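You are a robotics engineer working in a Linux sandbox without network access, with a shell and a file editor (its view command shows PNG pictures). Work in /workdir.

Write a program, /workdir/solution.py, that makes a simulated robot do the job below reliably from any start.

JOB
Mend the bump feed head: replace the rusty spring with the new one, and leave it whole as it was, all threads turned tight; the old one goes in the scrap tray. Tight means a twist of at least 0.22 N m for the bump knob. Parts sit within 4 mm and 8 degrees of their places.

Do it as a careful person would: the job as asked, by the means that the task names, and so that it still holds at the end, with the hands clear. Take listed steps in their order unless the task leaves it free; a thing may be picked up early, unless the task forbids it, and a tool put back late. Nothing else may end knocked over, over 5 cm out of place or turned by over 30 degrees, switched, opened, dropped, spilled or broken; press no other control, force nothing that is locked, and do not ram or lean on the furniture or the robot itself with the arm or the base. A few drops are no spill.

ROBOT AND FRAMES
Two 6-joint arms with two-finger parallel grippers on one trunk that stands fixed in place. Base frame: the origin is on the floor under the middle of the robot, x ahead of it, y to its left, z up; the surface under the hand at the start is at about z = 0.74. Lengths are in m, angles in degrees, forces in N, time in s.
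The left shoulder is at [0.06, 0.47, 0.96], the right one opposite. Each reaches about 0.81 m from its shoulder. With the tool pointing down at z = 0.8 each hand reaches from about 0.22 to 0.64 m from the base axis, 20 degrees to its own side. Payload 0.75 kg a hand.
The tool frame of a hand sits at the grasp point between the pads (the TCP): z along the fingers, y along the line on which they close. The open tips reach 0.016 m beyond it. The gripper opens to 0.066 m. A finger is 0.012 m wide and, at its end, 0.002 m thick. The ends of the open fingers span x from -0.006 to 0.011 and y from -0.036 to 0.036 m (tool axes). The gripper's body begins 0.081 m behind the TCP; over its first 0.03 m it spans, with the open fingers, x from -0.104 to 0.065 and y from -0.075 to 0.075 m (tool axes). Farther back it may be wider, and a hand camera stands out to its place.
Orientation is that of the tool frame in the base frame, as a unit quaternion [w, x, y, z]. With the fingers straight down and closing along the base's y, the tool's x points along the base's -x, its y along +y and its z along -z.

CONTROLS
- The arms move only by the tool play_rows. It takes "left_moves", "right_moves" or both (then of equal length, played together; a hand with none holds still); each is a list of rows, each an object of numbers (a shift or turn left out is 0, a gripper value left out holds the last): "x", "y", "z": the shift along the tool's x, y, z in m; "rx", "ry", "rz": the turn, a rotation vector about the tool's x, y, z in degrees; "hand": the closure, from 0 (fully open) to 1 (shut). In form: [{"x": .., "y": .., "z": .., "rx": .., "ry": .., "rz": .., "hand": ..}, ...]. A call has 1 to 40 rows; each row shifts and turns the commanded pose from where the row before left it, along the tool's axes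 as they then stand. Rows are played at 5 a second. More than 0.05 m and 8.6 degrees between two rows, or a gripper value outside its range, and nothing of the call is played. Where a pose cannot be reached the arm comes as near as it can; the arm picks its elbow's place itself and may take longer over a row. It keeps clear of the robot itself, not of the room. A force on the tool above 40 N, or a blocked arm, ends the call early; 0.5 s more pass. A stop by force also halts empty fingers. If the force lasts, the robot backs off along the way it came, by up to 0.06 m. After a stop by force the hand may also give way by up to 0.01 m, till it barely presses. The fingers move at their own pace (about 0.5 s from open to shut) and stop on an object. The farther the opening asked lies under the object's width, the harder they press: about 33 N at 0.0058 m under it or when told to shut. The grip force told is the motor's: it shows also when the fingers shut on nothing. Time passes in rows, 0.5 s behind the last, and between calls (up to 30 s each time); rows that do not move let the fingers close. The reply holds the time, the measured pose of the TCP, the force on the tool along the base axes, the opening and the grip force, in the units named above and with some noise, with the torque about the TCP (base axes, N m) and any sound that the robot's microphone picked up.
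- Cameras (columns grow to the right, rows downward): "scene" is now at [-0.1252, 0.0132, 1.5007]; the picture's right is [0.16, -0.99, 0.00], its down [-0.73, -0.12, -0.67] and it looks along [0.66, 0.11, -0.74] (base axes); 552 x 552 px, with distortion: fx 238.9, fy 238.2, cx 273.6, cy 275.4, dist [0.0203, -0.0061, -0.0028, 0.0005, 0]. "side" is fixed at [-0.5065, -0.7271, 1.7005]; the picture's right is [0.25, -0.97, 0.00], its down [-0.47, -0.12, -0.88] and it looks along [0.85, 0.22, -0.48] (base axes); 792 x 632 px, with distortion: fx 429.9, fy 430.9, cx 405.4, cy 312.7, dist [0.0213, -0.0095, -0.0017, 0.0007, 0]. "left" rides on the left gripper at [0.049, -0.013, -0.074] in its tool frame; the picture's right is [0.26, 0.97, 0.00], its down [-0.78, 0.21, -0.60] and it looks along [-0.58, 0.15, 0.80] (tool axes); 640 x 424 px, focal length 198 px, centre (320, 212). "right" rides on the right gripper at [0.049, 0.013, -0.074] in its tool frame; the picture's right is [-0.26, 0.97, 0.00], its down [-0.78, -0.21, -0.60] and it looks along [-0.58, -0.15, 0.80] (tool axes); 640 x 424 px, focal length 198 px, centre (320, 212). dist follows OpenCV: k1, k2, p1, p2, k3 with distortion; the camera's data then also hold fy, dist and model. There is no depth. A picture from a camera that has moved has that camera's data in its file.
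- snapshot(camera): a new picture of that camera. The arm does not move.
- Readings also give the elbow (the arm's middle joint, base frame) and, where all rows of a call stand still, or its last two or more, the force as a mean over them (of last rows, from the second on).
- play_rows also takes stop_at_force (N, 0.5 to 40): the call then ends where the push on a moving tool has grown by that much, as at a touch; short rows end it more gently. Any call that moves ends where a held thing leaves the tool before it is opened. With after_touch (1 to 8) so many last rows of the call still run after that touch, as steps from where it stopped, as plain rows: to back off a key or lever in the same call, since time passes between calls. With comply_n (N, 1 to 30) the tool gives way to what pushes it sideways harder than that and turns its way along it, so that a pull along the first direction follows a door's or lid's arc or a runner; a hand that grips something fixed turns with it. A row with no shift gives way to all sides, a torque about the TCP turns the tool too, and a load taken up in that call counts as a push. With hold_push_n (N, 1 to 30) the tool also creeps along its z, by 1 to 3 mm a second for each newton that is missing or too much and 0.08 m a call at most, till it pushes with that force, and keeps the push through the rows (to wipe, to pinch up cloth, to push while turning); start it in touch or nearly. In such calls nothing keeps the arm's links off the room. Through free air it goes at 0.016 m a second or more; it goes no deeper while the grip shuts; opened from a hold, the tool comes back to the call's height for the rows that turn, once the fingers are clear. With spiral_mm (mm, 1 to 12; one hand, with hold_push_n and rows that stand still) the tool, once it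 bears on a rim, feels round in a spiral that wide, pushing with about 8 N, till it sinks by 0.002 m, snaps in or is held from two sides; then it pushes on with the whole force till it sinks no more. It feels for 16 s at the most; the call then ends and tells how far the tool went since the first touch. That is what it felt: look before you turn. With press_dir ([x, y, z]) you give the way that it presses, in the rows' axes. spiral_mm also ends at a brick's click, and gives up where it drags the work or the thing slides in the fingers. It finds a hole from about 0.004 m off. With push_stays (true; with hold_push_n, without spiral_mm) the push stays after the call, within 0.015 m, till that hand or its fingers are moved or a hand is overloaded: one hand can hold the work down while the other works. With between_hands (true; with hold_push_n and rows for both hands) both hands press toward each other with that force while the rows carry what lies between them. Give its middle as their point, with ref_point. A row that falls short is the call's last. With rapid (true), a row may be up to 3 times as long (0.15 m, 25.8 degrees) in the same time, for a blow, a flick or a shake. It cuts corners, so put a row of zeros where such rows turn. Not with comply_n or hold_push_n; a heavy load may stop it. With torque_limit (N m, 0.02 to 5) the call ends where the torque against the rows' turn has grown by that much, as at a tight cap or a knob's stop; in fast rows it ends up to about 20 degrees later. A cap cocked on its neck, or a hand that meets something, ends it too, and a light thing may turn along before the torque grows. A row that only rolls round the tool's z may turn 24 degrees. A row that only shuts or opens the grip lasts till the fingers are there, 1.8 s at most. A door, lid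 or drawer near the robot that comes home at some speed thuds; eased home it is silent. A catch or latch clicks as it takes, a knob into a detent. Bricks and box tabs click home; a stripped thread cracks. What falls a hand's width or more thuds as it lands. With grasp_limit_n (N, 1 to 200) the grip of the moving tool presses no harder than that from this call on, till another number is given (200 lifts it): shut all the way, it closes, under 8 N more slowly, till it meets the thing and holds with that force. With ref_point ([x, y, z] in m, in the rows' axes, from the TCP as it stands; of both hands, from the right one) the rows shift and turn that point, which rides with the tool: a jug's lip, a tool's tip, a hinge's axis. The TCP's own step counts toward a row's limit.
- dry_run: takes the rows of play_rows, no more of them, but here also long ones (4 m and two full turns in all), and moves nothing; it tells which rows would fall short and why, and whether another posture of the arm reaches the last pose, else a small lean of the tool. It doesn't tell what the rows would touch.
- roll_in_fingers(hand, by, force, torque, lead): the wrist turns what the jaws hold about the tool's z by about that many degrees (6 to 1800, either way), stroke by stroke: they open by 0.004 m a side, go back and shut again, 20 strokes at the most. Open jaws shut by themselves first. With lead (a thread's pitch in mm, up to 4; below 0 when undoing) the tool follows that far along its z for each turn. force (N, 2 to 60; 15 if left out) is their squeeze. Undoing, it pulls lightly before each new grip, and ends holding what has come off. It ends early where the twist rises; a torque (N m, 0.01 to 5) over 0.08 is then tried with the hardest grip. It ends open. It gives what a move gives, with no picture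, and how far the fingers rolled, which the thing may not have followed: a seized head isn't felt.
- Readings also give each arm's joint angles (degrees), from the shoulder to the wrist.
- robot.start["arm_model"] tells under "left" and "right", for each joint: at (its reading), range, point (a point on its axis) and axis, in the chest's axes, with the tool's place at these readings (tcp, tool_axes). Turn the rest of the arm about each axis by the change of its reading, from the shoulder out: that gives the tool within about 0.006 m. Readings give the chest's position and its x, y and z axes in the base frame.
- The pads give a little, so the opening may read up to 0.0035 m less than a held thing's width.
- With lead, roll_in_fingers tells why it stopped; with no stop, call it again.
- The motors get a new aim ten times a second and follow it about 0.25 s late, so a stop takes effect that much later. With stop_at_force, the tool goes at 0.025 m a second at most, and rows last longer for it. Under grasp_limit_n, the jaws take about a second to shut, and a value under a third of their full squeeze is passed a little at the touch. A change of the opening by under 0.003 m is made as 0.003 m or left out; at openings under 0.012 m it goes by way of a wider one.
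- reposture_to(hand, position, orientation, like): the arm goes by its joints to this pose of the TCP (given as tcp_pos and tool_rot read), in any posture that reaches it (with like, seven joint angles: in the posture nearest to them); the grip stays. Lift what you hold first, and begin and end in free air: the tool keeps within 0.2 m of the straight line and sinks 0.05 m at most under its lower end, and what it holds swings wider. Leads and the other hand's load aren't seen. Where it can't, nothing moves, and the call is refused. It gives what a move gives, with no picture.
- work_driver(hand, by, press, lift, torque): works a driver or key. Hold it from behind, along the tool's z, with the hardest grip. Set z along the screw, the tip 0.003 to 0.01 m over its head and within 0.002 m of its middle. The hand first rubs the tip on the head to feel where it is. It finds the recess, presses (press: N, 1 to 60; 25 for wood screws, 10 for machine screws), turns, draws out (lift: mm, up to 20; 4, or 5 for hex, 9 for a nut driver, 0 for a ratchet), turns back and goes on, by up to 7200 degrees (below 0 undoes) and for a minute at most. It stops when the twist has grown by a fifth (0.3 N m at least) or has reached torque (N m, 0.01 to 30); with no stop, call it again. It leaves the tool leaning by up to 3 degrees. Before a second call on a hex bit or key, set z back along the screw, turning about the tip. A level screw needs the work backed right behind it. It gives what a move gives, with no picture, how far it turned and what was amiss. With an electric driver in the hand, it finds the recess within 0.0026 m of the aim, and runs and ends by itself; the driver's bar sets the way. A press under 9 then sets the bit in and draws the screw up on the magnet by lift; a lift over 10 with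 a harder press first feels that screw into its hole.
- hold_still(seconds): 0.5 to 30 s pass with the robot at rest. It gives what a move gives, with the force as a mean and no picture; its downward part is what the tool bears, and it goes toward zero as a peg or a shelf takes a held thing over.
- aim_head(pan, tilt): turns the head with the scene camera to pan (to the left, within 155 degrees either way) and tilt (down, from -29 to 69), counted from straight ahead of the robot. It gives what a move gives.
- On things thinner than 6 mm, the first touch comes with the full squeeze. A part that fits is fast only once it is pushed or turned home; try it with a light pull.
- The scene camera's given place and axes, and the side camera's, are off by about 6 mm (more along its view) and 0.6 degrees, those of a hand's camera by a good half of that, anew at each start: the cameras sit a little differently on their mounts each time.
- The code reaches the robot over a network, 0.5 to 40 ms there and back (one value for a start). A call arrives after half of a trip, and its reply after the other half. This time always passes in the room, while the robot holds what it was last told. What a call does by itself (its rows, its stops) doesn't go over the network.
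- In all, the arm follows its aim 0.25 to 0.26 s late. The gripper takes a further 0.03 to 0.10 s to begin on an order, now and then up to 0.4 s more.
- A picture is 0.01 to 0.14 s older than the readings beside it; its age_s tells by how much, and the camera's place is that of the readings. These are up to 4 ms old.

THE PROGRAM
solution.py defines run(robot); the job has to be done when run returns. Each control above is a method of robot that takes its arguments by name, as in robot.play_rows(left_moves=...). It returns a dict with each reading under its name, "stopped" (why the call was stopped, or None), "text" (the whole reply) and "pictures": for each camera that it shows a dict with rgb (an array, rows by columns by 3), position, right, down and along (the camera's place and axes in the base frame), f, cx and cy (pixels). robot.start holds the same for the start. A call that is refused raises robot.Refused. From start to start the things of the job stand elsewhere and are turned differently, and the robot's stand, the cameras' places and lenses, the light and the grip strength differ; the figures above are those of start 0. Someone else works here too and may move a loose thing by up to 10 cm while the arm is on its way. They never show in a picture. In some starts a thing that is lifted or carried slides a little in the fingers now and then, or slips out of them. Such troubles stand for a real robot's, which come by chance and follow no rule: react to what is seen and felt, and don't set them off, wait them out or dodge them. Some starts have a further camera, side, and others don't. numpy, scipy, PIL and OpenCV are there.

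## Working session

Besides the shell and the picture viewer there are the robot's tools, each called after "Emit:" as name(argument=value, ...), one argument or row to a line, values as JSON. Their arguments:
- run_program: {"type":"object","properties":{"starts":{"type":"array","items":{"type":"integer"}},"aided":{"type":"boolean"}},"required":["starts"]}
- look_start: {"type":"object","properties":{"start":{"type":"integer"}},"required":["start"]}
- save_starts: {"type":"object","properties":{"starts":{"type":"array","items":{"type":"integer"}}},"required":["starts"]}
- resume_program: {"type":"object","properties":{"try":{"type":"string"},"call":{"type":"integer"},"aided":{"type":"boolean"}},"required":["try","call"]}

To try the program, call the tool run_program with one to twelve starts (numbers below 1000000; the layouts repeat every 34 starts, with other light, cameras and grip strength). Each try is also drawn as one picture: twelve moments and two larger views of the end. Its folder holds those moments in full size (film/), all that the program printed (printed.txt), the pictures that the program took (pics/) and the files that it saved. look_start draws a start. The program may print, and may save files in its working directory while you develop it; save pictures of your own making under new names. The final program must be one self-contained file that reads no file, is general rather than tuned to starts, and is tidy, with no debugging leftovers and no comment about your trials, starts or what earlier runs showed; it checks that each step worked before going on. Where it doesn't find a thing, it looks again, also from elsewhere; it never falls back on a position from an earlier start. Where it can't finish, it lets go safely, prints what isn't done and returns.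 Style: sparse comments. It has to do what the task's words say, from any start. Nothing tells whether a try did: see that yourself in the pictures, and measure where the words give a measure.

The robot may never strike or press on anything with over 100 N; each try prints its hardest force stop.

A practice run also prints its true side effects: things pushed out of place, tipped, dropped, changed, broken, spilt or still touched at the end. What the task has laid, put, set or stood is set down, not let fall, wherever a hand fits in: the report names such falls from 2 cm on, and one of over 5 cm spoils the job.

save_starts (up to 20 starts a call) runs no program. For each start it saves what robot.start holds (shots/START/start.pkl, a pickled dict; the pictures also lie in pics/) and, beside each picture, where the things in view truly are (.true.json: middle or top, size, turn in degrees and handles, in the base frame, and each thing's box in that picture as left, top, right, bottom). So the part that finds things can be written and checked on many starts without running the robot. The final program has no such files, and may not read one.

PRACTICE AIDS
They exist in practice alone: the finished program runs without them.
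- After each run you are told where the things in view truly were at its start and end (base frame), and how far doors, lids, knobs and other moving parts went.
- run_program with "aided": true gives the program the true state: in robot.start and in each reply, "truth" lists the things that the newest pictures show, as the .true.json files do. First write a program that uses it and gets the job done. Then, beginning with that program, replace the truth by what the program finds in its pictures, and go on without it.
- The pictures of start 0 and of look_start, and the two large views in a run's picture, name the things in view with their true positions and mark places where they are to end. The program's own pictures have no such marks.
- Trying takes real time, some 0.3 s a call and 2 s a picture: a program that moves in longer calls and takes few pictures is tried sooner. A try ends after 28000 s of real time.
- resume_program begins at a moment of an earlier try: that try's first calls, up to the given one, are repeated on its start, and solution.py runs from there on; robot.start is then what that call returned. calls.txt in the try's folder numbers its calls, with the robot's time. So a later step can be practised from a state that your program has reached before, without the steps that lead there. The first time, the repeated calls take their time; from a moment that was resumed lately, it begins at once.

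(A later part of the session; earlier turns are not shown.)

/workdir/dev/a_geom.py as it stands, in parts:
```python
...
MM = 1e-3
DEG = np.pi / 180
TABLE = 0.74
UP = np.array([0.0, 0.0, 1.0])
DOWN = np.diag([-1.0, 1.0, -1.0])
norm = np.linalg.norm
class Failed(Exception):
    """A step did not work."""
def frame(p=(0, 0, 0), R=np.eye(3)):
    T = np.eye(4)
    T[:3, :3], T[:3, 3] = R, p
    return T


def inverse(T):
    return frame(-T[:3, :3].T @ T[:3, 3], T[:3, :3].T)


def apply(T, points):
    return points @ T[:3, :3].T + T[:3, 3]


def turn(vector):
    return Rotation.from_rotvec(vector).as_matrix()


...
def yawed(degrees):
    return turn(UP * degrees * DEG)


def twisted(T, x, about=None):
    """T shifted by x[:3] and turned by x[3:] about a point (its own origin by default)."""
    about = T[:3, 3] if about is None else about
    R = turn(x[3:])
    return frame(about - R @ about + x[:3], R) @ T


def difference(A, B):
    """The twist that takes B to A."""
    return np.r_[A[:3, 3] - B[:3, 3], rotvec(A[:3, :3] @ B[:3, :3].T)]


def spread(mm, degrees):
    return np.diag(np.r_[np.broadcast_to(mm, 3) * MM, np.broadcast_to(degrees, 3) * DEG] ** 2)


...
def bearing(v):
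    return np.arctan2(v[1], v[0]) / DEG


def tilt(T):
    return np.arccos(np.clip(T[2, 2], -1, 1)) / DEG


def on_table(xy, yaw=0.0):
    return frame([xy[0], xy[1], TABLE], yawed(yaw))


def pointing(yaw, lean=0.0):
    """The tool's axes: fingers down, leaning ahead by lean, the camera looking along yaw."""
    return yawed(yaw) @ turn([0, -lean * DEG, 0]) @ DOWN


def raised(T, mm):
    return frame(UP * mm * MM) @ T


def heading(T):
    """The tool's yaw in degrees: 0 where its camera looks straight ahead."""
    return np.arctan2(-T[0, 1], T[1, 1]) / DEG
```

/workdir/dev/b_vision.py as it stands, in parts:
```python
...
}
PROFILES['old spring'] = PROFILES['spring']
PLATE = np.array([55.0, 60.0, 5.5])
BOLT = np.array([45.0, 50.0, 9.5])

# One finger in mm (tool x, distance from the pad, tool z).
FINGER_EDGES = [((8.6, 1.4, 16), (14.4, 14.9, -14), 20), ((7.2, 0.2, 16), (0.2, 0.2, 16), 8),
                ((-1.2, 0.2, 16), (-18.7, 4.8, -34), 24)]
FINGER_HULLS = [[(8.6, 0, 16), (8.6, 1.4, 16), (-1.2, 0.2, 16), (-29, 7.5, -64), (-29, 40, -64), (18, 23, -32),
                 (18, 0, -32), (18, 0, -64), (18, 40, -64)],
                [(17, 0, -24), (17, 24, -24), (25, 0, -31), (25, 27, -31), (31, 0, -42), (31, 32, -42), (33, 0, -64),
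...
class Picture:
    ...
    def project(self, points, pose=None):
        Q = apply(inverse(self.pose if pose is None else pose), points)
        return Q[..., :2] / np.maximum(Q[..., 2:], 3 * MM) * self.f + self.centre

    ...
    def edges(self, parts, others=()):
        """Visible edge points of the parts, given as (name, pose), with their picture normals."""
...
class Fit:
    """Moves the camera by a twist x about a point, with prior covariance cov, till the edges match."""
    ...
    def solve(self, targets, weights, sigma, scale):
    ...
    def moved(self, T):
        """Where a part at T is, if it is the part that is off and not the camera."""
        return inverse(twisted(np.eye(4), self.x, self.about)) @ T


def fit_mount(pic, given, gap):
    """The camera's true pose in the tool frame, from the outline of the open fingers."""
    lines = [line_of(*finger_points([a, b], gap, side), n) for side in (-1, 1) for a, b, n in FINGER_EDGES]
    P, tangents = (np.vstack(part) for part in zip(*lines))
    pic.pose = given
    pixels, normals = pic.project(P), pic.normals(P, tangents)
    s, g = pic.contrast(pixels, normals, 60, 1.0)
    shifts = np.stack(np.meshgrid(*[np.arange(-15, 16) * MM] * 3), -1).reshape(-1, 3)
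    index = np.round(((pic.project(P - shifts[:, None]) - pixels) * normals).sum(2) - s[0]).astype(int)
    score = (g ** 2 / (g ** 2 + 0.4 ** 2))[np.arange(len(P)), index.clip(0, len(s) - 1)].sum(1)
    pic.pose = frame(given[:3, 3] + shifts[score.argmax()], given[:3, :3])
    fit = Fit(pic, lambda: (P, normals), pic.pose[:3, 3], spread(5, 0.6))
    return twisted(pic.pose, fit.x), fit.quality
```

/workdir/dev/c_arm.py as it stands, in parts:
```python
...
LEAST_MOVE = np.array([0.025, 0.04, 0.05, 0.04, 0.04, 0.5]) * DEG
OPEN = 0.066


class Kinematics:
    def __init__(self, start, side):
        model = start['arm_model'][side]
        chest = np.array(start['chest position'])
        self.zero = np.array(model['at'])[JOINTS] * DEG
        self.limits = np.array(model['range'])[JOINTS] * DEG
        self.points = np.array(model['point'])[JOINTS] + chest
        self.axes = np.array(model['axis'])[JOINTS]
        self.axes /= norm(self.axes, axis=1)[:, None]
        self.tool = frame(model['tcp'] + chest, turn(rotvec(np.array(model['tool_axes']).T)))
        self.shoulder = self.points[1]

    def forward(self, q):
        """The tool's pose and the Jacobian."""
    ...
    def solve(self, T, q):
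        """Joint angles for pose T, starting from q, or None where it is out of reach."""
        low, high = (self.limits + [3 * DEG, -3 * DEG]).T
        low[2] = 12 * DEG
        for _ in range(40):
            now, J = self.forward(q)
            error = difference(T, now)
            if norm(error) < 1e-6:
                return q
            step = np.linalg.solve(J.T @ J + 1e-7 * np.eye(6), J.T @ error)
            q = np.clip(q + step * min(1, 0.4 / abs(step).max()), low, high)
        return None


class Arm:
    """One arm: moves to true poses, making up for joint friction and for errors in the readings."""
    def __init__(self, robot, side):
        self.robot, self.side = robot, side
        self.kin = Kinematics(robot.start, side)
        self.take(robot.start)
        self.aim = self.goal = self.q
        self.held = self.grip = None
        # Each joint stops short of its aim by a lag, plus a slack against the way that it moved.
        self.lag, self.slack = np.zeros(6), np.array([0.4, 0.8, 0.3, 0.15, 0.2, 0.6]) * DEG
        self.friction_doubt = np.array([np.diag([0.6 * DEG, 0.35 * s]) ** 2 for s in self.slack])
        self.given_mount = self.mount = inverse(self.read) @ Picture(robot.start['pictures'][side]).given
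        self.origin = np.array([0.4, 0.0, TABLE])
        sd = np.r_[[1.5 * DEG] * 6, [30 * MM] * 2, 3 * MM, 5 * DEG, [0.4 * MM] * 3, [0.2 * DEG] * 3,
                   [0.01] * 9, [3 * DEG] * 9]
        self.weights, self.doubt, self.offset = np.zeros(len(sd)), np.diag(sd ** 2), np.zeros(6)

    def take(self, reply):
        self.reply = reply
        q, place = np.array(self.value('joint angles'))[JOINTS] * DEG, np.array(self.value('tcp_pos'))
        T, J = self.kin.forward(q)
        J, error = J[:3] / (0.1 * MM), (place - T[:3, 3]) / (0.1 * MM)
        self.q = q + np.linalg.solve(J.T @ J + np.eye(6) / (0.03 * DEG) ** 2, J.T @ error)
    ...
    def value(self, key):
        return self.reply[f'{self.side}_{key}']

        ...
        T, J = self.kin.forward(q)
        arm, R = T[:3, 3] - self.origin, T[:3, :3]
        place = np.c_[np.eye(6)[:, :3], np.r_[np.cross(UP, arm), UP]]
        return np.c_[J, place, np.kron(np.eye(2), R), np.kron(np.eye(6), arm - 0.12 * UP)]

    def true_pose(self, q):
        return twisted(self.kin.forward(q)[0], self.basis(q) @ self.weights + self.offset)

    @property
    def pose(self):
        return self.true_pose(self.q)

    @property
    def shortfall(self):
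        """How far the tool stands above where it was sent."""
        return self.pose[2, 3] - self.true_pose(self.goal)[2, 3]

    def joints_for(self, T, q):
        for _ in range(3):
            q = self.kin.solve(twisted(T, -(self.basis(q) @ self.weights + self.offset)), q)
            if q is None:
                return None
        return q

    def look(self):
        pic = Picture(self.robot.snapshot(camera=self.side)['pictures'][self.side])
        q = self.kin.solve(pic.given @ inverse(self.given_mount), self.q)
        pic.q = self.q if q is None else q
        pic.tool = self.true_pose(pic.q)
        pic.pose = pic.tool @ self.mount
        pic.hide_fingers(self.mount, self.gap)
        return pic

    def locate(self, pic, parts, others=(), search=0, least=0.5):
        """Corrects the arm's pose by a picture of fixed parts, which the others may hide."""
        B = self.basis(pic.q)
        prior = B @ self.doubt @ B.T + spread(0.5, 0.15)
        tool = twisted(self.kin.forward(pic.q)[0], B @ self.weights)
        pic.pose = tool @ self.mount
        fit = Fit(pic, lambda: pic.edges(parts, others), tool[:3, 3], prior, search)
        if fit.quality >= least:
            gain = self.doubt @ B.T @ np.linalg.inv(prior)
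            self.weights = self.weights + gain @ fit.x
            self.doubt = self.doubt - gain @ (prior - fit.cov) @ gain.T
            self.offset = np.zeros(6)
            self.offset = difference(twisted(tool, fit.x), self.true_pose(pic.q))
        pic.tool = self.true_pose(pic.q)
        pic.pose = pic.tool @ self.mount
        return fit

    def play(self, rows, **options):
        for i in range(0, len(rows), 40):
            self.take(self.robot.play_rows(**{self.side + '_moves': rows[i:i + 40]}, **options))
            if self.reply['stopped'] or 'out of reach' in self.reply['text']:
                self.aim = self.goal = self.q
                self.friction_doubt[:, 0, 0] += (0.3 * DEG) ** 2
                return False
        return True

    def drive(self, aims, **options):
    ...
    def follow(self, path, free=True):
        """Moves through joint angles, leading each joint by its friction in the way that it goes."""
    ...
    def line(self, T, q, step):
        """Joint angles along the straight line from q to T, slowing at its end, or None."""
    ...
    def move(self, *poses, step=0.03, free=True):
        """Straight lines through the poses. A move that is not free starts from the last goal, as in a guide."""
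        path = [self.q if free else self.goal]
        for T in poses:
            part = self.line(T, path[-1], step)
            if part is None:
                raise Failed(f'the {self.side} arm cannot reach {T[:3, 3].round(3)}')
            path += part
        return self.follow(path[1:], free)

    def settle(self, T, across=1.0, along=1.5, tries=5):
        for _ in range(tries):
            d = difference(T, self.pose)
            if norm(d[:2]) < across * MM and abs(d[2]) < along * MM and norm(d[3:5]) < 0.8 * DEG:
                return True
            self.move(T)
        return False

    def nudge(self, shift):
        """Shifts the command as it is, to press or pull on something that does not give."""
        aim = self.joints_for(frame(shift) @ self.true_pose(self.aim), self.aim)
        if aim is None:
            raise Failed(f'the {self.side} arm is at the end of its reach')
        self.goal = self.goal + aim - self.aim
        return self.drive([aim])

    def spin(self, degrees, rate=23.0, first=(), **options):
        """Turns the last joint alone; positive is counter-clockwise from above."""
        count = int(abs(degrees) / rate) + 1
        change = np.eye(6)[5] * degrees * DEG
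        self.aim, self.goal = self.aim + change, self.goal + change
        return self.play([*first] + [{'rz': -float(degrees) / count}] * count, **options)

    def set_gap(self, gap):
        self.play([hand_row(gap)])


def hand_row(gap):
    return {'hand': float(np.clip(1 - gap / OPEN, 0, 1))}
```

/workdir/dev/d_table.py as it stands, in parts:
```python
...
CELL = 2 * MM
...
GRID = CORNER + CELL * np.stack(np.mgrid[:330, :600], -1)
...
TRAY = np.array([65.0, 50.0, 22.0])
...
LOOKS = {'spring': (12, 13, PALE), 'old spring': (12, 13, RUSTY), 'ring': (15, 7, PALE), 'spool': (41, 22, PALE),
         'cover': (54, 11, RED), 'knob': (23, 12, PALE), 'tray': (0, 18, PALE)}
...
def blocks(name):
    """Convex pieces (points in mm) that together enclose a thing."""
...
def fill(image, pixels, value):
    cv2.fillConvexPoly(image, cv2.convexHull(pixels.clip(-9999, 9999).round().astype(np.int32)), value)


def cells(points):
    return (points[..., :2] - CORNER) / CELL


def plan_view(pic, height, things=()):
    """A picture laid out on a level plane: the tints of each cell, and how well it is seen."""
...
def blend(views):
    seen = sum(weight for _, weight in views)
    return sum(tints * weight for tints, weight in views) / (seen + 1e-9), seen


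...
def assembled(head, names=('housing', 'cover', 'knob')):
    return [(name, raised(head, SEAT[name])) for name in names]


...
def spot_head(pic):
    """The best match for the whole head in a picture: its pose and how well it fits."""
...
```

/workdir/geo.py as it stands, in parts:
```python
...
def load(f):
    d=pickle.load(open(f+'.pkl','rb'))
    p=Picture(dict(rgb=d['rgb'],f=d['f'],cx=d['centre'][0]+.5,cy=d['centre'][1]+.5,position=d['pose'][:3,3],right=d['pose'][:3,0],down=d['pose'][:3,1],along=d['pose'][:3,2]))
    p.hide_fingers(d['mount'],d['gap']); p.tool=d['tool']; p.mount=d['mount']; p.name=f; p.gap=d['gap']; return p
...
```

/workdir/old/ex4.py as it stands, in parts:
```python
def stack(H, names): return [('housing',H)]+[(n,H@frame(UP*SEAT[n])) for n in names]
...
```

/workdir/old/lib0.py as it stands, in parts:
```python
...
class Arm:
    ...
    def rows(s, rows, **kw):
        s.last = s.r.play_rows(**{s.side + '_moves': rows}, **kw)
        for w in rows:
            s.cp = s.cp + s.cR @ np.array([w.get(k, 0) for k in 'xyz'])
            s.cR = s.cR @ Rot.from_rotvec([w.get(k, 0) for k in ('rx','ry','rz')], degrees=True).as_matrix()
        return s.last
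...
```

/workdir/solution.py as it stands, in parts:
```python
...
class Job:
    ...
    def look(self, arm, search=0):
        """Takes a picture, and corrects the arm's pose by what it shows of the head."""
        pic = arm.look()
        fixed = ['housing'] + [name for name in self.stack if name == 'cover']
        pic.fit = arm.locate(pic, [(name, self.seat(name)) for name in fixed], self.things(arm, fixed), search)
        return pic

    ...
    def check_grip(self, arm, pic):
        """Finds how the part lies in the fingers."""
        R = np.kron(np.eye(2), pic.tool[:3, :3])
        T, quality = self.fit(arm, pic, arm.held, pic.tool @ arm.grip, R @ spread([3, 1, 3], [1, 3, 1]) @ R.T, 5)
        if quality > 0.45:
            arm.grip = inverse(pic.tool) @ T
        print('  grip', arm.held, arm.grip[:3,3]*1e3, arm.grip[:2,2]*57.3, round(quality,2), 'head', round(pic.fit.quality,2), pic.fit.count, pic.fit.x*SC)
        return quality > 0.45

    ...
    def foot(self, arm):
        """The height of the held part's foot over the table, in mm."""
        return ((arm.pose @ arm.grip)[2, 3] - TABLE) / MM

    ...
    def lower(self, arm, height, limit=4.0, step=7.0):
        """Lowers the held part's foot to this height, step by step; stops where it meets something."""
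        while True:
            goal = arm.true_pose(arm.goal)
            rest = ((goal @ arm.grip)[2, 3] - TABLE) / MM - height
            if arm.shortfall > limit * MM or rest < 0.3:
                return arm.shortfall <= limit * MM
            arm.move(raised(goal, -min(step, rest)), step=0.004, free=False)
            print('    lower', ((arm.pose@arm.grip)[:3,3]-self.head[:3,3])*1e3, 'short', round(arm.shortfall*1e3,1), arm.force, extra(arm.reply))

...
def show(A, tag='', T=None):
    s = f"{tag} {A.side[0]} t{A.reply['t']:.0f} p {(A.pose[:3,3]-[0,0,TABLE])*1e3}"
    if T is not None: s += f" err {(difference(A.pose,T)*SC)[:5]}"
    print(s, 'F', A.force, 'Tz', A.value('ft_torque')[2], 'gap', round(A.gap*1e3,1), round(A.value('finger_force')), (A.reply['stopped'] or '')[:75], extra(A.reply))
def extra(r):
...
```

```bash
cd /workdir && cat >> dev/d_table.py <<'E'


class Chart:
    """How surely each cell of the table holds something other than bare wood and the known things."""

    def __init__(self):
        self.taken, self.seen = np.ones(GRID.shape[:2]), np.zeros(GRID.shape[:2])

    def add(self, tints, seen):
        self.taken += (tints.max(0) - self.taken) * seen / (self.seen + seen + 1e-9)
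        self.seen = np.minimum(self.seen + seen, 1)

    def heights(self, things):
        """Heights in mm. What is unknown is taken to rise like a leaning board."""
        known = np.zeros(GRID.shape[:2], np.float32)
        for name, T in things:
            for block in blocks(name):
                points, layer = apply(T, block * MM), np.zeros_like(known)
                fill(layer, cells(points)[:, ::-1], (points[:, 2].max() - TABLE) / MM)
                known = np.maximum(known, layer)
        self.taken[(cv2.dilate(known, np.ones((7, 7))) > 0) & (self.seen < 0.1)] = 0
        unknown = cv2.morphologyEx(np.uint8(self.taken > 0.45), cv2.MORPH_OPEN, np.ones((4, 4)))
        return np.maximum(known, np.minimum(unknown * 5 + 1.4 * depth_in(unknown), 270))


def depth_in(mask):
    return cv2.distanceTransform(np.pad(np.uint8(mask), 1), cv2.DIST_L2, 5)[1:-1, 1:-1] * CELL / MM


def hand_points(gap):
    """Points on the underside of the gripper, in the tool frame."""
    fingers = [(x, side * (gap / MM / 2 + y), 16 - 80 * s) for s in np.linspace(0, 1, 11) for side in (-1, 1)
               for x in (-6 - 23 * s, 2, 11 + 22 * s) for y in (0, 3 + 37 * s)]
    body = [(x, y, -81) for x in np.linspace(-104, 65, 12) for y in np.linspace(-75, 75, 11)]
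    camera = [(x, y, -62) for x in (35, 50, 70) for y in (-35, -12, 12, 35)]
    return np.array(fingers + body + camera) * MM


def widened(heights):
    """The heights with a sloping skirt, so that a near miss counts too."""
    for _ in range(6):
        heights = np.maximum(heights, cv2.dilate(heights, np.ones((3, 3))) * 0.85 - 1)
    return heights


def overlap(heights, points):
    """How far (mm) the points reach down into the things on the table; negative where they clear them."""
    i, j = np.clip(cells(points).round().astype(int), 0, np.array(heights.shape) - 1).T
    return np.where(heights[i, j] > 0, heights[i, j] - (points[:, 2] - TABLE) / MM, -99).max()
E
python3 - <<'E'
c=open('/workdir/dev/c_arm.py').read()
c=c.replace('''OPEN = 0.066
''','''OPEN = 0.066
WRIST = 0.2
''')
c=c.replace('''        self.shoulder = self.points[1]
''','''        self.shoulder = self.points[1]
        self.sense = -np.sign(self.axes[5] @ self.tool[:3, 2])
''').replace("low[2] = 12 * DEG","low[2] = 26 * DEG")
c=c.replace('''        self.given_mount = self.mount = inverse(self.read) @ Picture(robot.start['pictures'][side]).given
        self.origin = np.array([0.4, 0.0, TABLE])
''','''        self.origin, self.located = np.array([0.4, 0.0, TABLE]), False
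''')
c=c.replace('''np.diag(sd ** 2), np.zeros(6)

''','''np.diag(sd ** 2), np.zeros(6)
        shot = robot.start['pictures'].get(side) or robot.snapshot(camera=side)['pictures'][side]
        self.given_mount = inverse(self.read) @ Picture(shot).given
        self.mount = fit_mount(Picture(shot), self.given_mount, self.gap)
        self.first_picture = self.picture(shot)

''')
c=c.replace('''    def joints_for(self''','''    @property
    def roll(self):
        """The last joint's angle, counter-clockwise from above."""
        return self.kin.sense * self.q[5] / DEG

    def joints_for(self''')
c=c.replace('''    def look(self):
        pic = Picture(self.robot.snapshot(camera=self.side)['pictures'][self.side])
''','''    def posture(self, T):
        """Joint angles for a pose that the arm reaches with some bend to spare, or None."""
        if norm(apply(T, -WRIST * UP) - self.kin.shoulder) > 0.64:
            return None
        q = self.joints_for(T, self.q * (np.arange(6) < 5))
        return q if q is not None and q[2] > 32 * DEG else None

    def picture(self, shot=None):
        pic = Picture(shot or self.robot.snapshot(camera=self.side)['pictures'][self.side])
''')
c=c.replace("def locate(self, pic, parts, others=(), search=0, least=0.5):","def locate(self, pic, parts, others, search):")
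c=c.replace('''        if fit.quality >= least:
''','''        pic.located = fit.quality > 0.5 and fit.count > 60
        if pic.located:
            self.located = True
''')
c=c.replace('''        pic.pose = pic.tool @ self.mount
        return fit
''','''        pic.pose = pic.tool @ self.mount
''')
c=c.replace('''        for i in range(0, len(rows), 40):
            self.take(self.robot.play_rows(**{self.side + '_moves': rows[i:i + 40]}, **options))
            if self.reply['stopped'] or 'out of reach' in self.reply['text']:
                self.aim = self.goal = self.q
                self.friction_doubt[:, 0, 0] += (0.3 * DEG) ** 2
                return False
        return True
''','''        """Plays the rows; tells whether they ran to their end."""
        for i in range(0, len(rows), 40):
            self.take(self.robot.play_rows(**{self.side + '_moves': rows[i:i + 40]}, **options))
            stopped = self.reply['stopped'] or 'out of reach' in self.reply['text']
            if stopped:
                self.aim = self.goal = self.q
                self.friction_doubt[:, 0, 0] += (0.3 * DEG) ** 2
            if self.held and self.gap < (WIDTH[self.held] - 9) * MM:
                raise Failed(f'the {self.held} is not in the fingers')
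            if stopped:
                return False
        return True
''')
c=c.replace('''        return self.follow(path[1:], free)
''','''        if not self.follow(path[1:], free):
            raise Failed(f'the {self.side} arm was stopped')
''')
i=c.index('    def spin(self'); j=c.index('    def set_gap')
c=c[:i]+'''    def spin(self, degrees, rise=0.0, first=(), last=(), **options):
        """Turns the last joint, counter-clockwise from above, while the tool rises by so many mm."""
        count = int(abs(degrees) / 23) + 1
        aim = self.aim + np.eye(6)[5] * self.kin.sense * degrees * DEG
        raised_aim = self.kin.solve(self.kin.forward(aim)[0] @ frame(-rise * MM * UP), aim)
        if raised_aim is None:
            raised_aim, rise = aim, 0.0
        self.aim, self.goal = raised_aim, self.goal + raised_aim - self.aim
        row = {'z': -rise * MM / count, 'rz': -float(degrees) / count}
        return self.play([*first, *[row] * count, *last], **options)

    def heard(self, *sounds):
        return any(sound in line for line in self.reply['text'].splitlines() if line.startswith('heard')
                   for sound in sounds)

'''+c[j:]
open('/workdir/dev/c_arm.py','w').write(c)
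b=open('/workdir/dev/b_vision.py').read()
b=b.replace("return twisted(pic.pose, fit.x), fit.quality","return twisted(pic.pose, fit.x)")
b=b.replace('''BOLT = np.array([45.0, 50.0, 9.5])
''','''BOLT = np.array([45.0, 50.0, 9.5])
STUD = 101.4
# For each part, in mm: the height of its foot in the head, of the TCP over its foot, and its width there.
SEAT = {'housing': 0, 'old spring': 34, 'spring': 34, 'ring': 60, 'spool': 40, 'cover': 58.3, 'knob': 89}
GRIP = {'old spring': 27, 'spring': 27, 'ring': 17, 'spool': 45, 'cover': 30, 'knob': 18.5}
WIDTH = {'old spring': 24, 'spring': 24, 'ring': 30, 'spool': 39, 'cover': 53, 'knob': 46}
''')
open('/workdir/dev/b_vision.py','w').write(b)
E
cat > dev/e_job.py <<'E'


STACK = ['old spring', 'ring', 'spool', 'cover', 'knob']
# The height of each part's foot (mm) just before it meets its guide.
GATE = {'spring': 94, 'ring': 94, 'spool': 76, 'cover': 84, 'knob': STUD + 2}
LEANS = (0, 12, 24, 34)
HOVER = 45
STROKE = 160
PITCH = 1.25


def nominal_grip(name, lean):
    """Where a standing part should lie in the tool frame."""
    pads = frame(UP * (GRIP[name] - 8) * MM, pointing(0, lean))
    return inverse(pads @ frame([-MM * (name != 'knob'), 0, -8 * MM]))


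def opening(name):
    return min(OPEN, (WIDTH[name] + 18) * MM)


class Workshop:
    """The two arms, what is known of the things, and the skills of finding, taking and setting down."""

    def __init__(self, robot):
        self.robot, self.chart = robot, Chart()
        self.arms = [Arm(robot, side) for side in ('left', 'right')]
        self.main, self.parked = self.arms[0], set()
        self.head, self.stack, self.loose = None, list(STACK), {}

    def other(self, arm):
        return self.arms[arm is self.arms[0]]

    def seat(self, name):
        return raised(self.head, SEAT[name])

    def things(self, but=()):
        known = assembled(self.head, ['housing', *self.stack]) + list(self.loose.items())
        known += [(arm.held, arm.pose @ arm.grip) for arm in self.arms if arm.held]
        return [(name, T) for name, T in known if name not in but]

    def heights(self, *but):
        return self.chart.heights(self.things([*but, *(arm.held for arm in self.arms)]))

    def look(self, arm, chart=True):
        """Takes a picture, and corrects the arm's pose by what it shows of the head."""
        pic = arm.picture()
        self.register(arm, pic)
        if chart:
            self.chart.add(*plan_view(pic, 0, self.things()))
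        return pic

    def register(self, arm, pic):
        fixed = ['housing'] + [name for name in self.stack if name == 'cover']
        for search in (0, 12) if arm.located else (45,):
            arm.locate(pic, assembled(self.head, fixed), self.things([*fixed, 'tray']), search)
            if pic.located:
                break

    def fit(self, pic, name, T, cov, search=0):
        """A part's pose in the picture, near T, and how well it fits."""
        others = self.things([name, 'tray'])
        fit = Fit(pic, lambda: pic.edges([(name, T)], others), apply(T, UP * 10 * MM), cov, search)
        return fit.moved(T), fit.quality

    def park(self, arm):
        if arm.side not in self.parked:
            self.go(arm, frame([0.28, 0.85 * arm.kin.shoulder[1], TABLE + 0.27], DOWN))
            self.parked.add(arm.side)

    def travel(self, arm, T):
        self.park(self.other(arm))
        self.parked.discard(arm.side)
        self.go(arm, T)

    def clear_height(self, grip=None):
        """The height of the TCP at which the hand, and what it holds, passes over the head."""
        top = SEAT['knob'] + 23 if 'knob' in self.stack else STUD
        return TABLE + (top + 12) * MM + max(16 * MM, 0 if grip is None else grip[2, 3])

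    def go(self, arm, T):
        z = self.clear_height(arm.grip if arm.held else None)
        start, end = (frame([*P[:2, 3], max(z, P[2, 3])], P[:3, :3]) for P in (arm.pose, T))
        if norm(T[:2, 3] - start[:2, 3]) < 25 * MM and abs(heading(inverse(start) @ T @ frame(R=DOWN))) < 20:
            return arm.move(T)
        q = arm.posture(end)
        swing = (0 if q is None else arm.kin.sense * q[5] / DEG) - arm.roll
        if abs(swing) > 80:
            arm.move(start)
            arm.spin(swing)
            start = arm.pose
        poses = [start] * (start[2, 3] > arm.pose[2, 3] + 2 * MM) + [end] * (end[2, 3] > T[2, 3] + 2 * MM)
        arm.move(*poses, T, step=0.04)

    def viewpoint(self, arm, point, height, swing=0):
        """A pose from which the hand's camera sees this point of the table."""
        out = point[:2] - arm.kin.shoulder[:2]
        for lean in (0, 10, 20, 30):
            rise = TABLE + height * MM + WRIST * np.cos(lean * DEG) - arm.kin.shoulder[2]
            reach = np.sqrt(0.565 ** 2 - rise ** 2) + WRIST * np.sin(lean * DEG)
            wanted = norm(out) - height * MM * np.tan((lean + 5) * DEG)
            if wanted < reach:
                break
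        place = arm.kin.shoulder[:2] + out / norm(out) * np.clip(wanted, 0.25, reach)
        return frame([*place, TABLE + height * MM], pointing(bearing(out), lean) @ yawed(-swing))

    def nearest_arm(self, point):
        return min(self.arms, key=lambda arm: norm(point[:2] - arm.kin.shoulder[:2]))

    def find_head(self):
        T, quality = max((spot_head(arm.first_picture) for arm in self.arms), key=lambda found: found[1])
        for x, y in [(0.4, 0.1), (0.4, -0.1), (0.4, 0.3), (0.4, -0.3), (0.52, 0.15), (0.52, -0.15), (0.28, 0.01)]:
            if quality > 0.45:
                break
            arm = self.nearest_arm(np.array([x, y]))
            self.travel(arm, self.viewpoint(arm, np.array([x, y]), 290))
            T, quality = spot_head(arm.picture())
        if quality <= 0.45:
            raise Failed('the head is not to be seen')
        self.head = on_table(T[:2, 3], bearing(T[:3, 0]))

    def survey(self):
        """Finds the head, gauges both arms on it, and finds the tray, the new spring and the free room."""
        self.find_head()
        centre, pics = self.head[:3, 3], []
        first = self.other(self.nearest_arm(centre))
        for arm in (first, self.other(first)):
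            arm.origin = centre
            for height, swing in ((260, 0), (230, 45), (230, -45), (200, 0), (290, 20)):
                self.travel(arm, self.viewpoint(arm, centre, height, swing))
                pic = self.look(arm, chart=False)
                pics += [(arm, pic)] * pic.located
                if sum(owner is arm for owner, _ in pics) == 3:
                    break
        self.main = min(self.arms, key=lambda arm: self.stretch(arm, centre))
        if not self.main.located:
            raise Failed('the head is not where it was seen')
        missing = [name for name in ('tray', 'spring') if not self.spot(name, [pic for _, pic in pics], centre, 0.45)]
        for _, pic in pics:
            self.chart.add(*plan_view(pic, 0, self.things()))
        for name in missing:
            self.search(name, centre, 0.5)

    def stretch(self, arm, point):
        """How far a point lies from the arm's shoulder, by the arm's own reckoning."""
        return norm((point - arm.pose[:3, 3] + arm.read[:3, 3] - arm.kin.shoulder)[:2])

    def spot(self, name, pics, near, within):
        """Finds a loose thing roughly, by its tint and shape."""
        views = [plan_view(pic, LOOKS[name][1], self.things([name])) for pic in pics]
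        found = candidates(name, *blend(views), near, within)
        if found:
            self.loose[name] = found[0][0]
        return bool(found)

    def search(self, name, near, within):
        """Looks for a thing from above, at one place after another."""
        self.loose.pop(name, None)
        pics = []
        for offset in [np.zeros(3), *(within * 0.55 * yawed(yaw)[:, 0] for yaw in (180, -90, 90, 0, -135, 135))]:
            point = np.clip(near + offset, [0.25, -0.45, 0], [0.55, 0.45, 1])
            arm = self.nearest_arm(point)
            self.travel(arm, self.viewpoint(arm, point, 290))
            pics.append(self.look(arm))
            if self.spot(name, pics, near, within):
                return
        raise Failed(f'the {name} is not to be seen')

    def stance(self, arm, name, place, grip, heights):
        """The tool's pose, clear of other things, for a part that stands at place and lies at grip in the hand."""
        base, points, options = frame(place) @ inverse(grip), hand_points(opening(name)), []
        natural = bearing(place - arm.kin.shoulder) - heading(base)
        for swing in range(-90, 91, 15):
            T = twisted(base, np.r_[0, 0, 0, UP * (natural + swing) * DEG], place)
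            options.append((abs(swing) / 15 + max(0, overlap(heights, apply(T, points)) + 8), T))
        for cost, T in sorted(options, key=lambda option: option[0]):
            high = frame([*T[:2, 3], max(T[2, 3], self.clear_height(grip))], T[:3, :3])
            if arm.posture(high) is not None and arm.posture(T) is not None:
                return cost, T
        return np.inf, None

    def ways_to_take(self, name):
        """Each arm and lean that reaches a loose part, the easiest first."""
        heights, place, ways = widened(self.heights(name)), self.loose[name][:3, 3], []
        for arm in self.arms:
            for lean in LEANS:
                cost, T = self.stance(arm, name, place, nominal_grip(name, lean), heights)
                if T is not None:
                    ways.append((cost + lean / 2 + 8 * (arm is not self.main or lean > 0), arm, lean, T))
        if not ways:
            raise Failed(f'the {name} is out of reach')
        return [way[1:] for way in sorted(ways, key=lambda way: way[0])]

    def see(self, arm, name):
        """Finds a loose part exactly, from close by."""
        pic, was = self.look(arm), self.loose[name]
        if not self.spot(name, [pic], was[:3, 3], 0.14):
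            return False
        T, quality = self.fit(pic, name, self.loose[name], spread([4, 4, 2], 0.7), 8)
        self.loose[name] = frame(T[:3, 3]) if quality > 0.4 else self.loose[name]
        return quality > 0.4 or norm(self.loose[name][:2, 3] - was[:2, 3]) > 20 * MM

    def take(self, name, suits=lambda arm, lean: True):
        """Picks a loose part up, if it can be in a way that suits; returns the arm and its lean."""
        for _ in range(5):
            ways = self.ways_to_take(name)
            arm, lean, T = next((way for way in ways if suits(*way[:2])), ways[0])
            was = self.loose[name][:3, 3]
            self.travel(arm, raised(T, HOVER))
            if not self.see(arm, name):
                self.search(name, was, 0.2)
            elif norm(self.loose[name][:2, 3] - was[:2]) < 12 * MM:
                self.grasp(arm, name, self.loose[name], frame(self.loose[name][:3, 3] - was) @ T)
                return arm, lean
        raise Failed(f'the {name} could not be taken')

    def grasp(self, arm, name, part, T):
        arm.set_gap(opening(name))
        arm.move(raised(T, 18), step=0.015)
        arm.move(raised(T, 6), T, step=0.01)
        arm.settle(T, 1.5, 2, 3)
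        arm.set_gap(0)
        if not -6 < arm.gap / MM - WIDTH[name] < 2.5:
            raise Failed(f'the fingers did not close on the {name}')
        arm.held, arm.grip = name, inverse(arm.pose) @ part
        arm.grip[1, 3] *= name in self.stack
        self.loose.pop(name, None)

    def check_grip(self, arm):
        """Finds how the part lies in the fingers."""
        pic = self.look(arm)
        R = np.kron(np.eye(2), pic.tool[:3, :3])
        T, quality = self.fit(pic, arm.held, pic.tool @ arm.grip, R @ spread([3, 1, 3], [1, 3, 1]) @ R.T, 5)
        if quality > 0.45:
            arm.grip = inverse(pic.tool) @ T
        return quality > 0.45

    def foot(self, arm):
        """The height of the held part's foot over the table, in mm."""
        return ((arm.pose @ arm.grip)[2, 3] - TABLE) / MM

    def lower(self, arm, height, limit, step):
        """Lowers the held part's foot to this height, step by step; stops where it meets something."""
        while arm.shortfall < limit * MM:
            goal = arm.true_pose(arm.goal)
            rest = ((goal @ arm.grip)[2, 3] - TABLE) / MM - height
            if rest < 0.5:
                break
            arm.move(raised(goal, -min(step, rest)), step=0.004, free=False)

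    def release(self, arm):
        name, T = arm.held, arm.pose @ arm.grip
        arm.nudge(UP * max(0, arm.shortfall - MM))
        arm.held = None
        arm.set_gap(opening(name))
        arm.move(raised(arm.pose, HOVER), step=0.015)
        return T

    def set_down(self, arm, T):
        name = arm.held
        self.travel(arm, raised(T, 12))
        self.lower(arm, -14, 3.5, 5)
        self.loose[name] = frame(self.release(arm)[:3, 3])

    def put_aside(self, arm, taker):
        """Sets the held part down on a free spot, from where the taker can pick it up."""
        name, heights, centre = arm.held, self.heights(), self.head[:2, 3]
        toward = arm.kin.shoulder[:2] - centre
        near = centre + 0.12 * toward / norm(toward) if taker is arm else np.array([0.33, 0.0])
        room, places = depth_in(heights == 0)[::4, ::4] - LOOKS[name][0], GRID[::4, ::4]
        lean = tilt(frame(R=DOWN) @ arm.grip)
        spare = [0.575 + WRIST * np.sin(slant * DEG) - norm(places - one.kin.shoulder[:2], axis=2)
                 for one, slant in ((arm, lean), (taker, 0))]
        cost = norm(places - near, axis=2) / MM + 6 * np.maximum(0, max(22, 55 - LOOKS[name][0]) - room)
        cost += 3 * np.maximum(0, 15 - spare[1] / MM) + np.where((room > 12) & (spare[0] > 0), 0, np.inf)
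        heights, options = widened(heights), []
        for index in np.argsort(cost, None)[:60:3]:
            if np.isfinite(cost.flat[index]):
                extra, T = self.stance(arm, name, np.r_[places.reshape(-1, 2)[index], TABLE], arm.grip, heights)
                options.append((cost.flat[index] + 8 * extra, T))
                if extra < 3:
                    break
        cost, T = min(options, key=lambda option: option[0], default=(0, None))
        if T is None:
            raise Failed(f'there is no room for the {name}')
        self.set_down(arm, T)


class Repair(Workshop):
    def over_head(self, arm, height):
        """The tool's pose that has the held part upright on the head's axis, its foot at this height."""
        part = arm.pose @ arm.grip
        axis = np.cross(part[:3, 2], UP)
        upright = turn(axis / (norm(axis) + 1e-12) * tilt(part) * DEG)
        return frame(raised(self.head, height)[:3, 3], upright @ part[:3, :3]) @ inverse(arm.grip)

    def head_stance(self, name, grip):
        centre = self.seat(name)[:3, 3]
        T = self.stance(self.main, name, centre, grip, 0 * self.chart.seen)[1]
        if T is None:
            raise Failed('the head is out of reach')
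        return T

    def on_arbor(self, pic, name):
        """A part's pose on the head's axis, seated or caught higher up, or None."""
        found = [self.fit(pic, name, self.seat(name), spread([1.5, 1.5, 2.5], 3))]
        if found[0][1] < 0.6:
            found += [self.fit(pic, name, raised(self.head, height), spread([2, 2, 4], 15), 6)
                      for height in np.arange(SEAT[name] + 6, STUD, 6)]
        T, quality = max(found, key=lambda one: one[1])
        return T if quality > 0.4 and norm(T[:2, 3] - self.head[:2, 3]) < 8 * MM else None

    def take_off(self, name):
        arm = self.main
        T = self.head_stance(name, nominal_grip(name, 0))
        self.travel(arm, raised(T, max(35, (self.clear_height() - T[2, 3]) / MM)))
        part = self.on_arbor(self.look(arm), name)
        if part is None:
            raise Failed(f'the {name} is not to be seen in the head')
        T = frame(apply(part, UP * 5 * MM) - apply(self.seat(name), UP * 5 * MM)) @ T
        self.grasp(arm, name, part, T)
        if name == 'knob':
            self.unscrew(arm)
        elif name == 'cover':
            self.pull_off(arm)
        self.stack.remove(name)
        T = frame(self.head[:3, 3] - (arm.pose @ arm.grip)[:3, 3] + UP * self.foot(arm) * MM) @ arm.pose
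        start = self.foot(arm)
        for height in (start + 8, start + 18, start + 32, STUD + 12):
            if self.foot(arm) + 3 < height <= STUD + 12:
                arm.move(raised(T, height - start), step=0.008)
        self.check_grip(arm)
        if name == 'old spring':
            self.discard(arm)
        else:
            self.put_aside(arm, arm)

    def regrip(self, arm, roll):
        """Opens, turns the hand back to this roll and shuts it again."""
        if not arm.spin(roll - arm.roll, first=[hand_row(OPEN)], last=[hand_row(0)]):
            raise Failed('the hand was stopped at the knob')

    def unscrew(self, arm):
        start = arm.pose[2, 3]
        for stroke in range(16):
            degrees = STROKE - arm.roll
            arm.spin(degrees, PITCH * degrees / 360)
            if arm.pose[2, 3] - start > 5 * MM or stroke > 5:
                z, force = arm.pose[2, 3], arm.force[2]
                arm.nudge(15 * MM * UP)
                if arm.pose[2, 3] - z > 2 * MM and arm.force[2] > -12:
                    return
                arm.nudge(-15 * MM * UP)
            self.regrip(arm, -STROKE)
        raise Failed('the knob does not come off')

    def pull_off(self, arm):
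        start = arm.pose[2, 3]
        for _ in range(14):
            if not arm.nudge(4 * MM * UP) or arm.pose[2, 3] - start > 4 * MM:
                break
        if arm.pose[2, 3] - start < 3 * MM:
            raise Failed('the cover does not come off')

    def tray_stance(self, arm, grip):
        heights, tray = widened(self.heights('tray', 'old spring')), self.loose['tray']
        places = [apply(tray, np.array([x, y, 4]) * MM) for x in (0, -14, 14, -27, 27) for y in (0, -12, 12)]
        for place in sorted(places, key=lambda place: norm(place - tray[:3, 3])):
            if self.stretch(arm, place) < 0.6 + WRIST * np.sin(tilt(frame(R=DOWN) @ grip) * DEG):
                cost, T = self.stance(arm, 'old spring', place, grip, heights)
                if cost < 12:
                    return T
        return None

    def in_tray(self):
        offset = apply(inverse(self.loose['tray']), self.loose['old spring'][:3, 3])
        return all(abs(offset[:2]) < (TRAY[:2] - 10) * MM)

    def discard(self, arm):
        """Sets the old spring into the tray, or where the other arm can take it on."""
        for _ in range(4):
            T, was = self.tray_stance(arm, arm.grip), self.loose['tray']
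            if T is None:
                break
            self.travel(arm, frame([*T[:2, 3], self.clear_height(arm.grip)], T[:3, :3]))
            if not self.spot('tray', [self.look(arm)], was[:3, 3], 0.15):
                self.put_aside(arm, arm)
                return self.search('tray', was[:3, 3], 0.25)
            if norm(self.loose['tray'][:2, 3] - was[:2, 3]) < 10 * MM:
                T = self.tray_stance(arm, arm.grip)
                if T is not None:
                    return self.set_down(arm, T)
        self.put_aside(arm, self.other(arm))

    def scrap(self, name):
        def reaches_tray(arm, lean):
            return self.tray_stance(arm, nominal_grip(name, lean)) is not None

        for _ in range(4):
            if self.in_tray():
                return
            self.discard(self.take(name, reaches_tray)[0])
        raise Failed('the old spring is not in the tray')

    def fetch(self, name):
        """Gets a loose part into the main hand, by way of a nearer spot if need be."""
        for _ in range(4):
            arm, lean = self.take(name)
            if arm is self.main and lean == 0:
                return
            self.put_aside(arm, self.main)
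        raise Failed(f'the {name} cannot be brought to the head')

    def thread_on(self, arm):
        """Lowers the held part over the stud till it rests on something."""
        name = arm.held
        self.check_grip(arm)
        if name == 'knob':
            arm.spin(STROKE - arm.roll)
        for height in (STUD + 8, STUD + 4):
            arm.move(self.over_head(arm, height))
        arm.settle(self.over_head(arm, STUD + 4), 2, 3, 3)
        if name != 'knob':
            arm.move(self.over_head(arm, GATE[name] + 4), step=0.008)
        self.check_grip(arm)
        arm.move(self.over_head(arm, GATE[name]))
        arm.settle(self.over_head(arm, GATE[name]), 1.2, 3, 3)
        self.lower(arm, SEAT[name] - 10, 4.5, 3 if name == 'knob' else 7)
        return self.foot(arm) < (STUD - 1.2 if name == 'knob' else SEAT[name] + (6 if name == 'cover' else 3.5))

    def put_on(self, name):
        arm = self.main
        self.fetch(name)
        self.travel(arm, raised(self.head_stance(name, arm.grip), STUD + 14 - SEAT[name]))
        for _ in range(4):
            if self.thread_on(arm):
                break
            arm.move(raised(arm.pose, STUD + 14 - self.foot(arm)), step=0.008)
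        else:
            raise Failed(f'the {name} does not go on')
        if name == 'cover':
            self.press_home(arm)
        elif name == 'knob':
            self.screw_on(arm)
        self.release(arm)
        self.stack.append(name)
        if name == 'knob':
            arm.spin(-arm.roll)
        part = self.on_arbor(self.look(arm), name)
        if part is None or part[2, 3] - self.seat(name)[2, 3] > 2 * MM:
            raise Failed(f'the {name} is not seated')

    def press_home(self, arm):
        for _ in range(12):
            if not arm.nudge(-3.5 * MM * UP) or arm.heard('snap', 'click') or arm.force[2] > 36:
                break

    def screw_on(self, arm):
        """Turns the knob down and tight. A softer grip slips before the thread can come to harm."""
        arm.play([hand_row(0)], grasp_limit_n=20)
        try:
            drag = 0.0
            for _ in range(14):
                degrees = -STROKE - arm.roll
                if not arm.spin(degrees, PITCH * degrees / 360, torque_limit=0.15):
                    if self.tighten(arm, drag):
                        return
                else:
                    drag = arm.value('ft_torque')[2]
                arm.nudge(UP * max(0, arm.shortfall - 2 * MM))
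                self.regrip(arm, STROKE)
            raise Failed('the knob does not get tight')
        finally:
            arm.play([{}], grasp_limit_n=200)

    def tighten(self, arm, drag):
        for _ in range(20):
            if arm.roll < -STROKE - 8:
                break
            arm.spin(-2)
            if arm.value('ft_torque')[2] > max(drag, 0.1) + 0.33:
                return True
        return False

    def steps(self):
        return [('finding the things', self.survey, ()),
                *((f'taking the {name} out', self.take_off, (name,)) for name in reversed(STACK)),
                *((f'putting the {name} in', self.put_on, (name,)) for name in ['spring', *STACK[1:]]),
                ('scrapping the old spring', self.scrap, ('old spring',))]
E
cat > dev/dbg.py <<'E'


import pickle, os, time, functools, traceback
np.set_printoptions(precision=1, suppress=True, linewidth=220)
SC=np.r_[[1e3]*3,[57.3]*3]
G_={'calls':0,'truth':{},'n':0,'fits':[],'t':0,'job':None}
TN={'spring':'new spring','old spring':'rusty spring','ring':'thrust ring','spool':'wound spool','cover':'head cover','knob':'bump knob','tray':'scrap tray'}
LOG=[None]
def log(*a):
    if LOG[0] is None: LOG[0]=open('log.txt','w')
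    print(f"{G_['calls']:4d} {G_['t']:5.0f}",*a,file=LOG[0],flush=True)
def say(*a): print(f"[{G_['calls']} {G_['t']:.0f}s]",*a); log('#',*a)
class Rob:
    def __init__(s,r): s.r=r; s.start=r.start; s.Refused=r.Refused; s.note(r.start)
    def note(s,rep):
        G_['t']=rep.get('t',G_['t'])
        for t in rep.get('truth',[]):
            if 'centre' in t and t['name']!='leaflet':
                old=G_['truth'].get(t['name']); G_['truth'][t['name']]=t
                if old is None or norm(np.subtract(old['centre'],t['centre']))>.0015 or abs(old['tilt']-t['tilt'])>2: log('      TRUTH',t['name'],t['centre'],'yaw',t['yaw'],'tilt',t['tilt'],t['foot_top_z'])
    def __getattr__(s,k):
        def f(**kw):
            rep=getattr(s.r,k)(**kw); G_['calls']+=1; s.note(rep); return rep
        return f
def extra(r):
    return [l for l in r['text'].split('\n') if not any(k in l for k in ('_tcp_pos','_tool_rot','_contact_force','_ft_torque','_finger_','_joint angles','_elbow','chest ','head pan','joints allow','stops so far','stopped in row','_mean force')) and not l.startswith('t: ')] or ''
def rel(T):
    J=G_['job']; o=J.head[:3,3] if J is not None and J.head is not None else np.array([0,0,TABLE]); return (T[:3,3]-o)*1e3
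def overlay(pic, fits, name, sc=2):
    im = (255*(pic.rgb[:,:,::-1]/255.)**.75).astype(np.uint8)
    im = cv2.resize(im, None, fx=sc, fy=sc, interpolation=cv2.INTER_CUBIC)
    cs,_ = cv2.findContours(cv2.resize(pic.hidden,None,fx=sc,fy=sc), cv2.RETR_LIST, cv2.CHAIN_APPROX_SIMPLE); cv2.drawContours(im, cs, -1, (255,0,255), 1)
    for f in fits:
        if not f.count: continue
        for u, h in zip(pic.project(f.points, twisted(f.start, f.x, f.about)), f.hits):
            cv2.circle(im, tuple((((u+.5)*sc-.5)*16).clip(-9e4,9e4).round().astype(int)), 14, (0,255,0) if h > .3 else (255,255,0), -1, cv2.LINE_AA, 4)
    cv2.imwrite(name, im)
def dump(name, *objs):
    class P(pickle.Pickler):
        def persistent_id(s, o):
            if isinstance(o,Rob): return 'robot'
            if isinstance(o, type) and o.__name__ in globals() and globals()[o.__name__] is o and o.__module__==Arm.__module__: return 'cls:'+o.__name__
    with open(name, 'wb') as f: P(f, 2).dump(objs)
def restore(name, robot):
    class U(pickle.Unpickler):
        def persistent_load(s, k): return robot if k == 'robot' else globals()[k[4:]]
    return U(open(name, 'rb')).load()
def hook(cls,name):
    def deco(g):
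        f=getattr(cls,name)
        setattr(cls,name,functools.wraps(f)(lambda *a,**k: g(f,*a,**k)))
    return deco
@hook(Arm,'play')
def _(f,A,rows,**o):
    try: return f(A,rows,**o)
    finally:
        who=[x.name for x in traceback.extract_stack(limit=14) if x.name not in ('_','<lambda>','drive','follow','play')]
        log('  ',A.side[0],'.'.join(who[-2:]),len(rows),'p',rel(A.pose),'e',(difference(A.pose,A.true_pose(A.goal))*SC)[:3],'F',A.force.round().astype(int),'Tz',A.value('ft_torque')[2],'gap',round(A.gap*1e3,1),f'foot {((A.pose@A.grip)[2,3]-TABLE)*1e3:.1f}' if A.held else '',(A.reply['stopped'] or '')[:200],extra(A.reply))
        if A.reply['stopped'] and 'torque grew' not in A.reply['stopped'] or 'out of reach' in A.reply['text']: say('STOP',(A.reply['stopped'] or '')[:100],extra(A.reply))
@hook(Fit,'__init__')
def _(f,F,*a,**k):
    f(F,*a,**k); G_['fits'].append(F)
def flush():
    fs=G_['fits']; G_['fits']=[]
    for pic in {id(f.pic):f.pic for f in fs if hasattr(f.pic,'no')}.values():
        mine=[f for f in fs if f.pic is pic]; overlay(pic,mine[:1]+sorted(mine[1:],key=lambda f:f.quality)[-1:],f'o{pic.no:03d}.jpg')
@hook(Arm,'picture')
def _(f,A,*a):
    flush(); pic=f(A,*a); pic.no=G_['calls']; return pic
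@hook(Workshop,'register')
def _(f,J,A,pic):
    f(J,A,pic); F=G_['fits'][-1]; log(' LOOK',A.side[0],pic.located,round(F.quality,2),F.count,F.x*SC)
    if KEEP:
        np.savez_compressed(f'k{pic.no:03d}.npz',rgb=pic.rgb,f=pic.f,centre=pic.centre,pose=pic.pose,tool=pic.tool,hidden=pic.hidden,head=J.head,names=[n for n,_ in J.things()],poses=[T for _,T in J.things()])
@hook(Workshop,'fit')
def _(f,J,pic,name,T,*a):
    r=f(J,pic,name,T,*a); log(' FIT',name,round(r[1],2),G_['fits'][-1].count,'from',rel(T),'to',rel(r[0]),'tilt',round(tilt(r[0]),1)); return r
_cand=candidates
def candidates(name,*a,**k):
    r=_cand(name,*a,**k); log(' CAND',name,[(str(rel(T)[:2]),round(bearing(T[:3,0])),round(float(s),2)) for T,s in r]); return r
def chart_png(J,name):
    h=J.heights(); im=np.dstack([J.chart.seen*100,J.chart.taken*150,np.clip(h*2+60*(h>0),0,255)])[::-1,::-1]; cv2.imwrite(name,im.astype(np.uint8))
KEEP=True
E
cat > dev/main.py <<'E'


def run(robot):
    robot=Rob(robot); t0=time.time(); first=0
    if RESUME:
        job,first,G_['calls']=restore(RESUME,robot)
    else: job=Repair(robot)
    G_['job']=job
    try:
        for k,(what,step,args) in list(enumerate(job.steps()))[first:LAST]:
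            dump(f's{k}.pkl',job,k,G_['calls']); log('=====',k,what)
            step(*args)
            if k==0:
                say('head',job.head[:2,3]*1e3,job.main.side,{n:(str(rel(T)[:2]),round(bearing(T[:3,0]))) for n,T in job.loose.items()}); chart_png(job,'chart0.png')
        if LAST is None:
            for arm in job.arms: job.park(arm)
        else: dump(f's{LAST}.pkl',job,LAST,G_['calls'])
        say('DONE')
    except Exception as e:
        say('FAILED in',k,what,repr(e)); log(traceback.format_exc())
    flush()
    if job.head is not None: chart_png(job,'chart1.png')
    say('real',round(time.time()-t0),'cpu',round(time.process_time()))
E
cat > build.sh <<'E'
#!/bin/bash
# build.sh [RESUME] [LAST]
cd /workdir; cat dev/a_geom.py dev/b_vision.py dev/c_arm.py dev/d_table.py dev/e_job.py dev/dbg.py dev/main.py > solution.py
if [ -n "$1" ]; then echo "RESUME='/workdir/runs/$1'" >> solution.py; else echo "RESUME=None" >> solution.py; fi
echo "LAST=${2:-None}" >> solution.py; python3 -m py_compile solution.py
E
./build.sh "" 1
```

```text
(no output)
```

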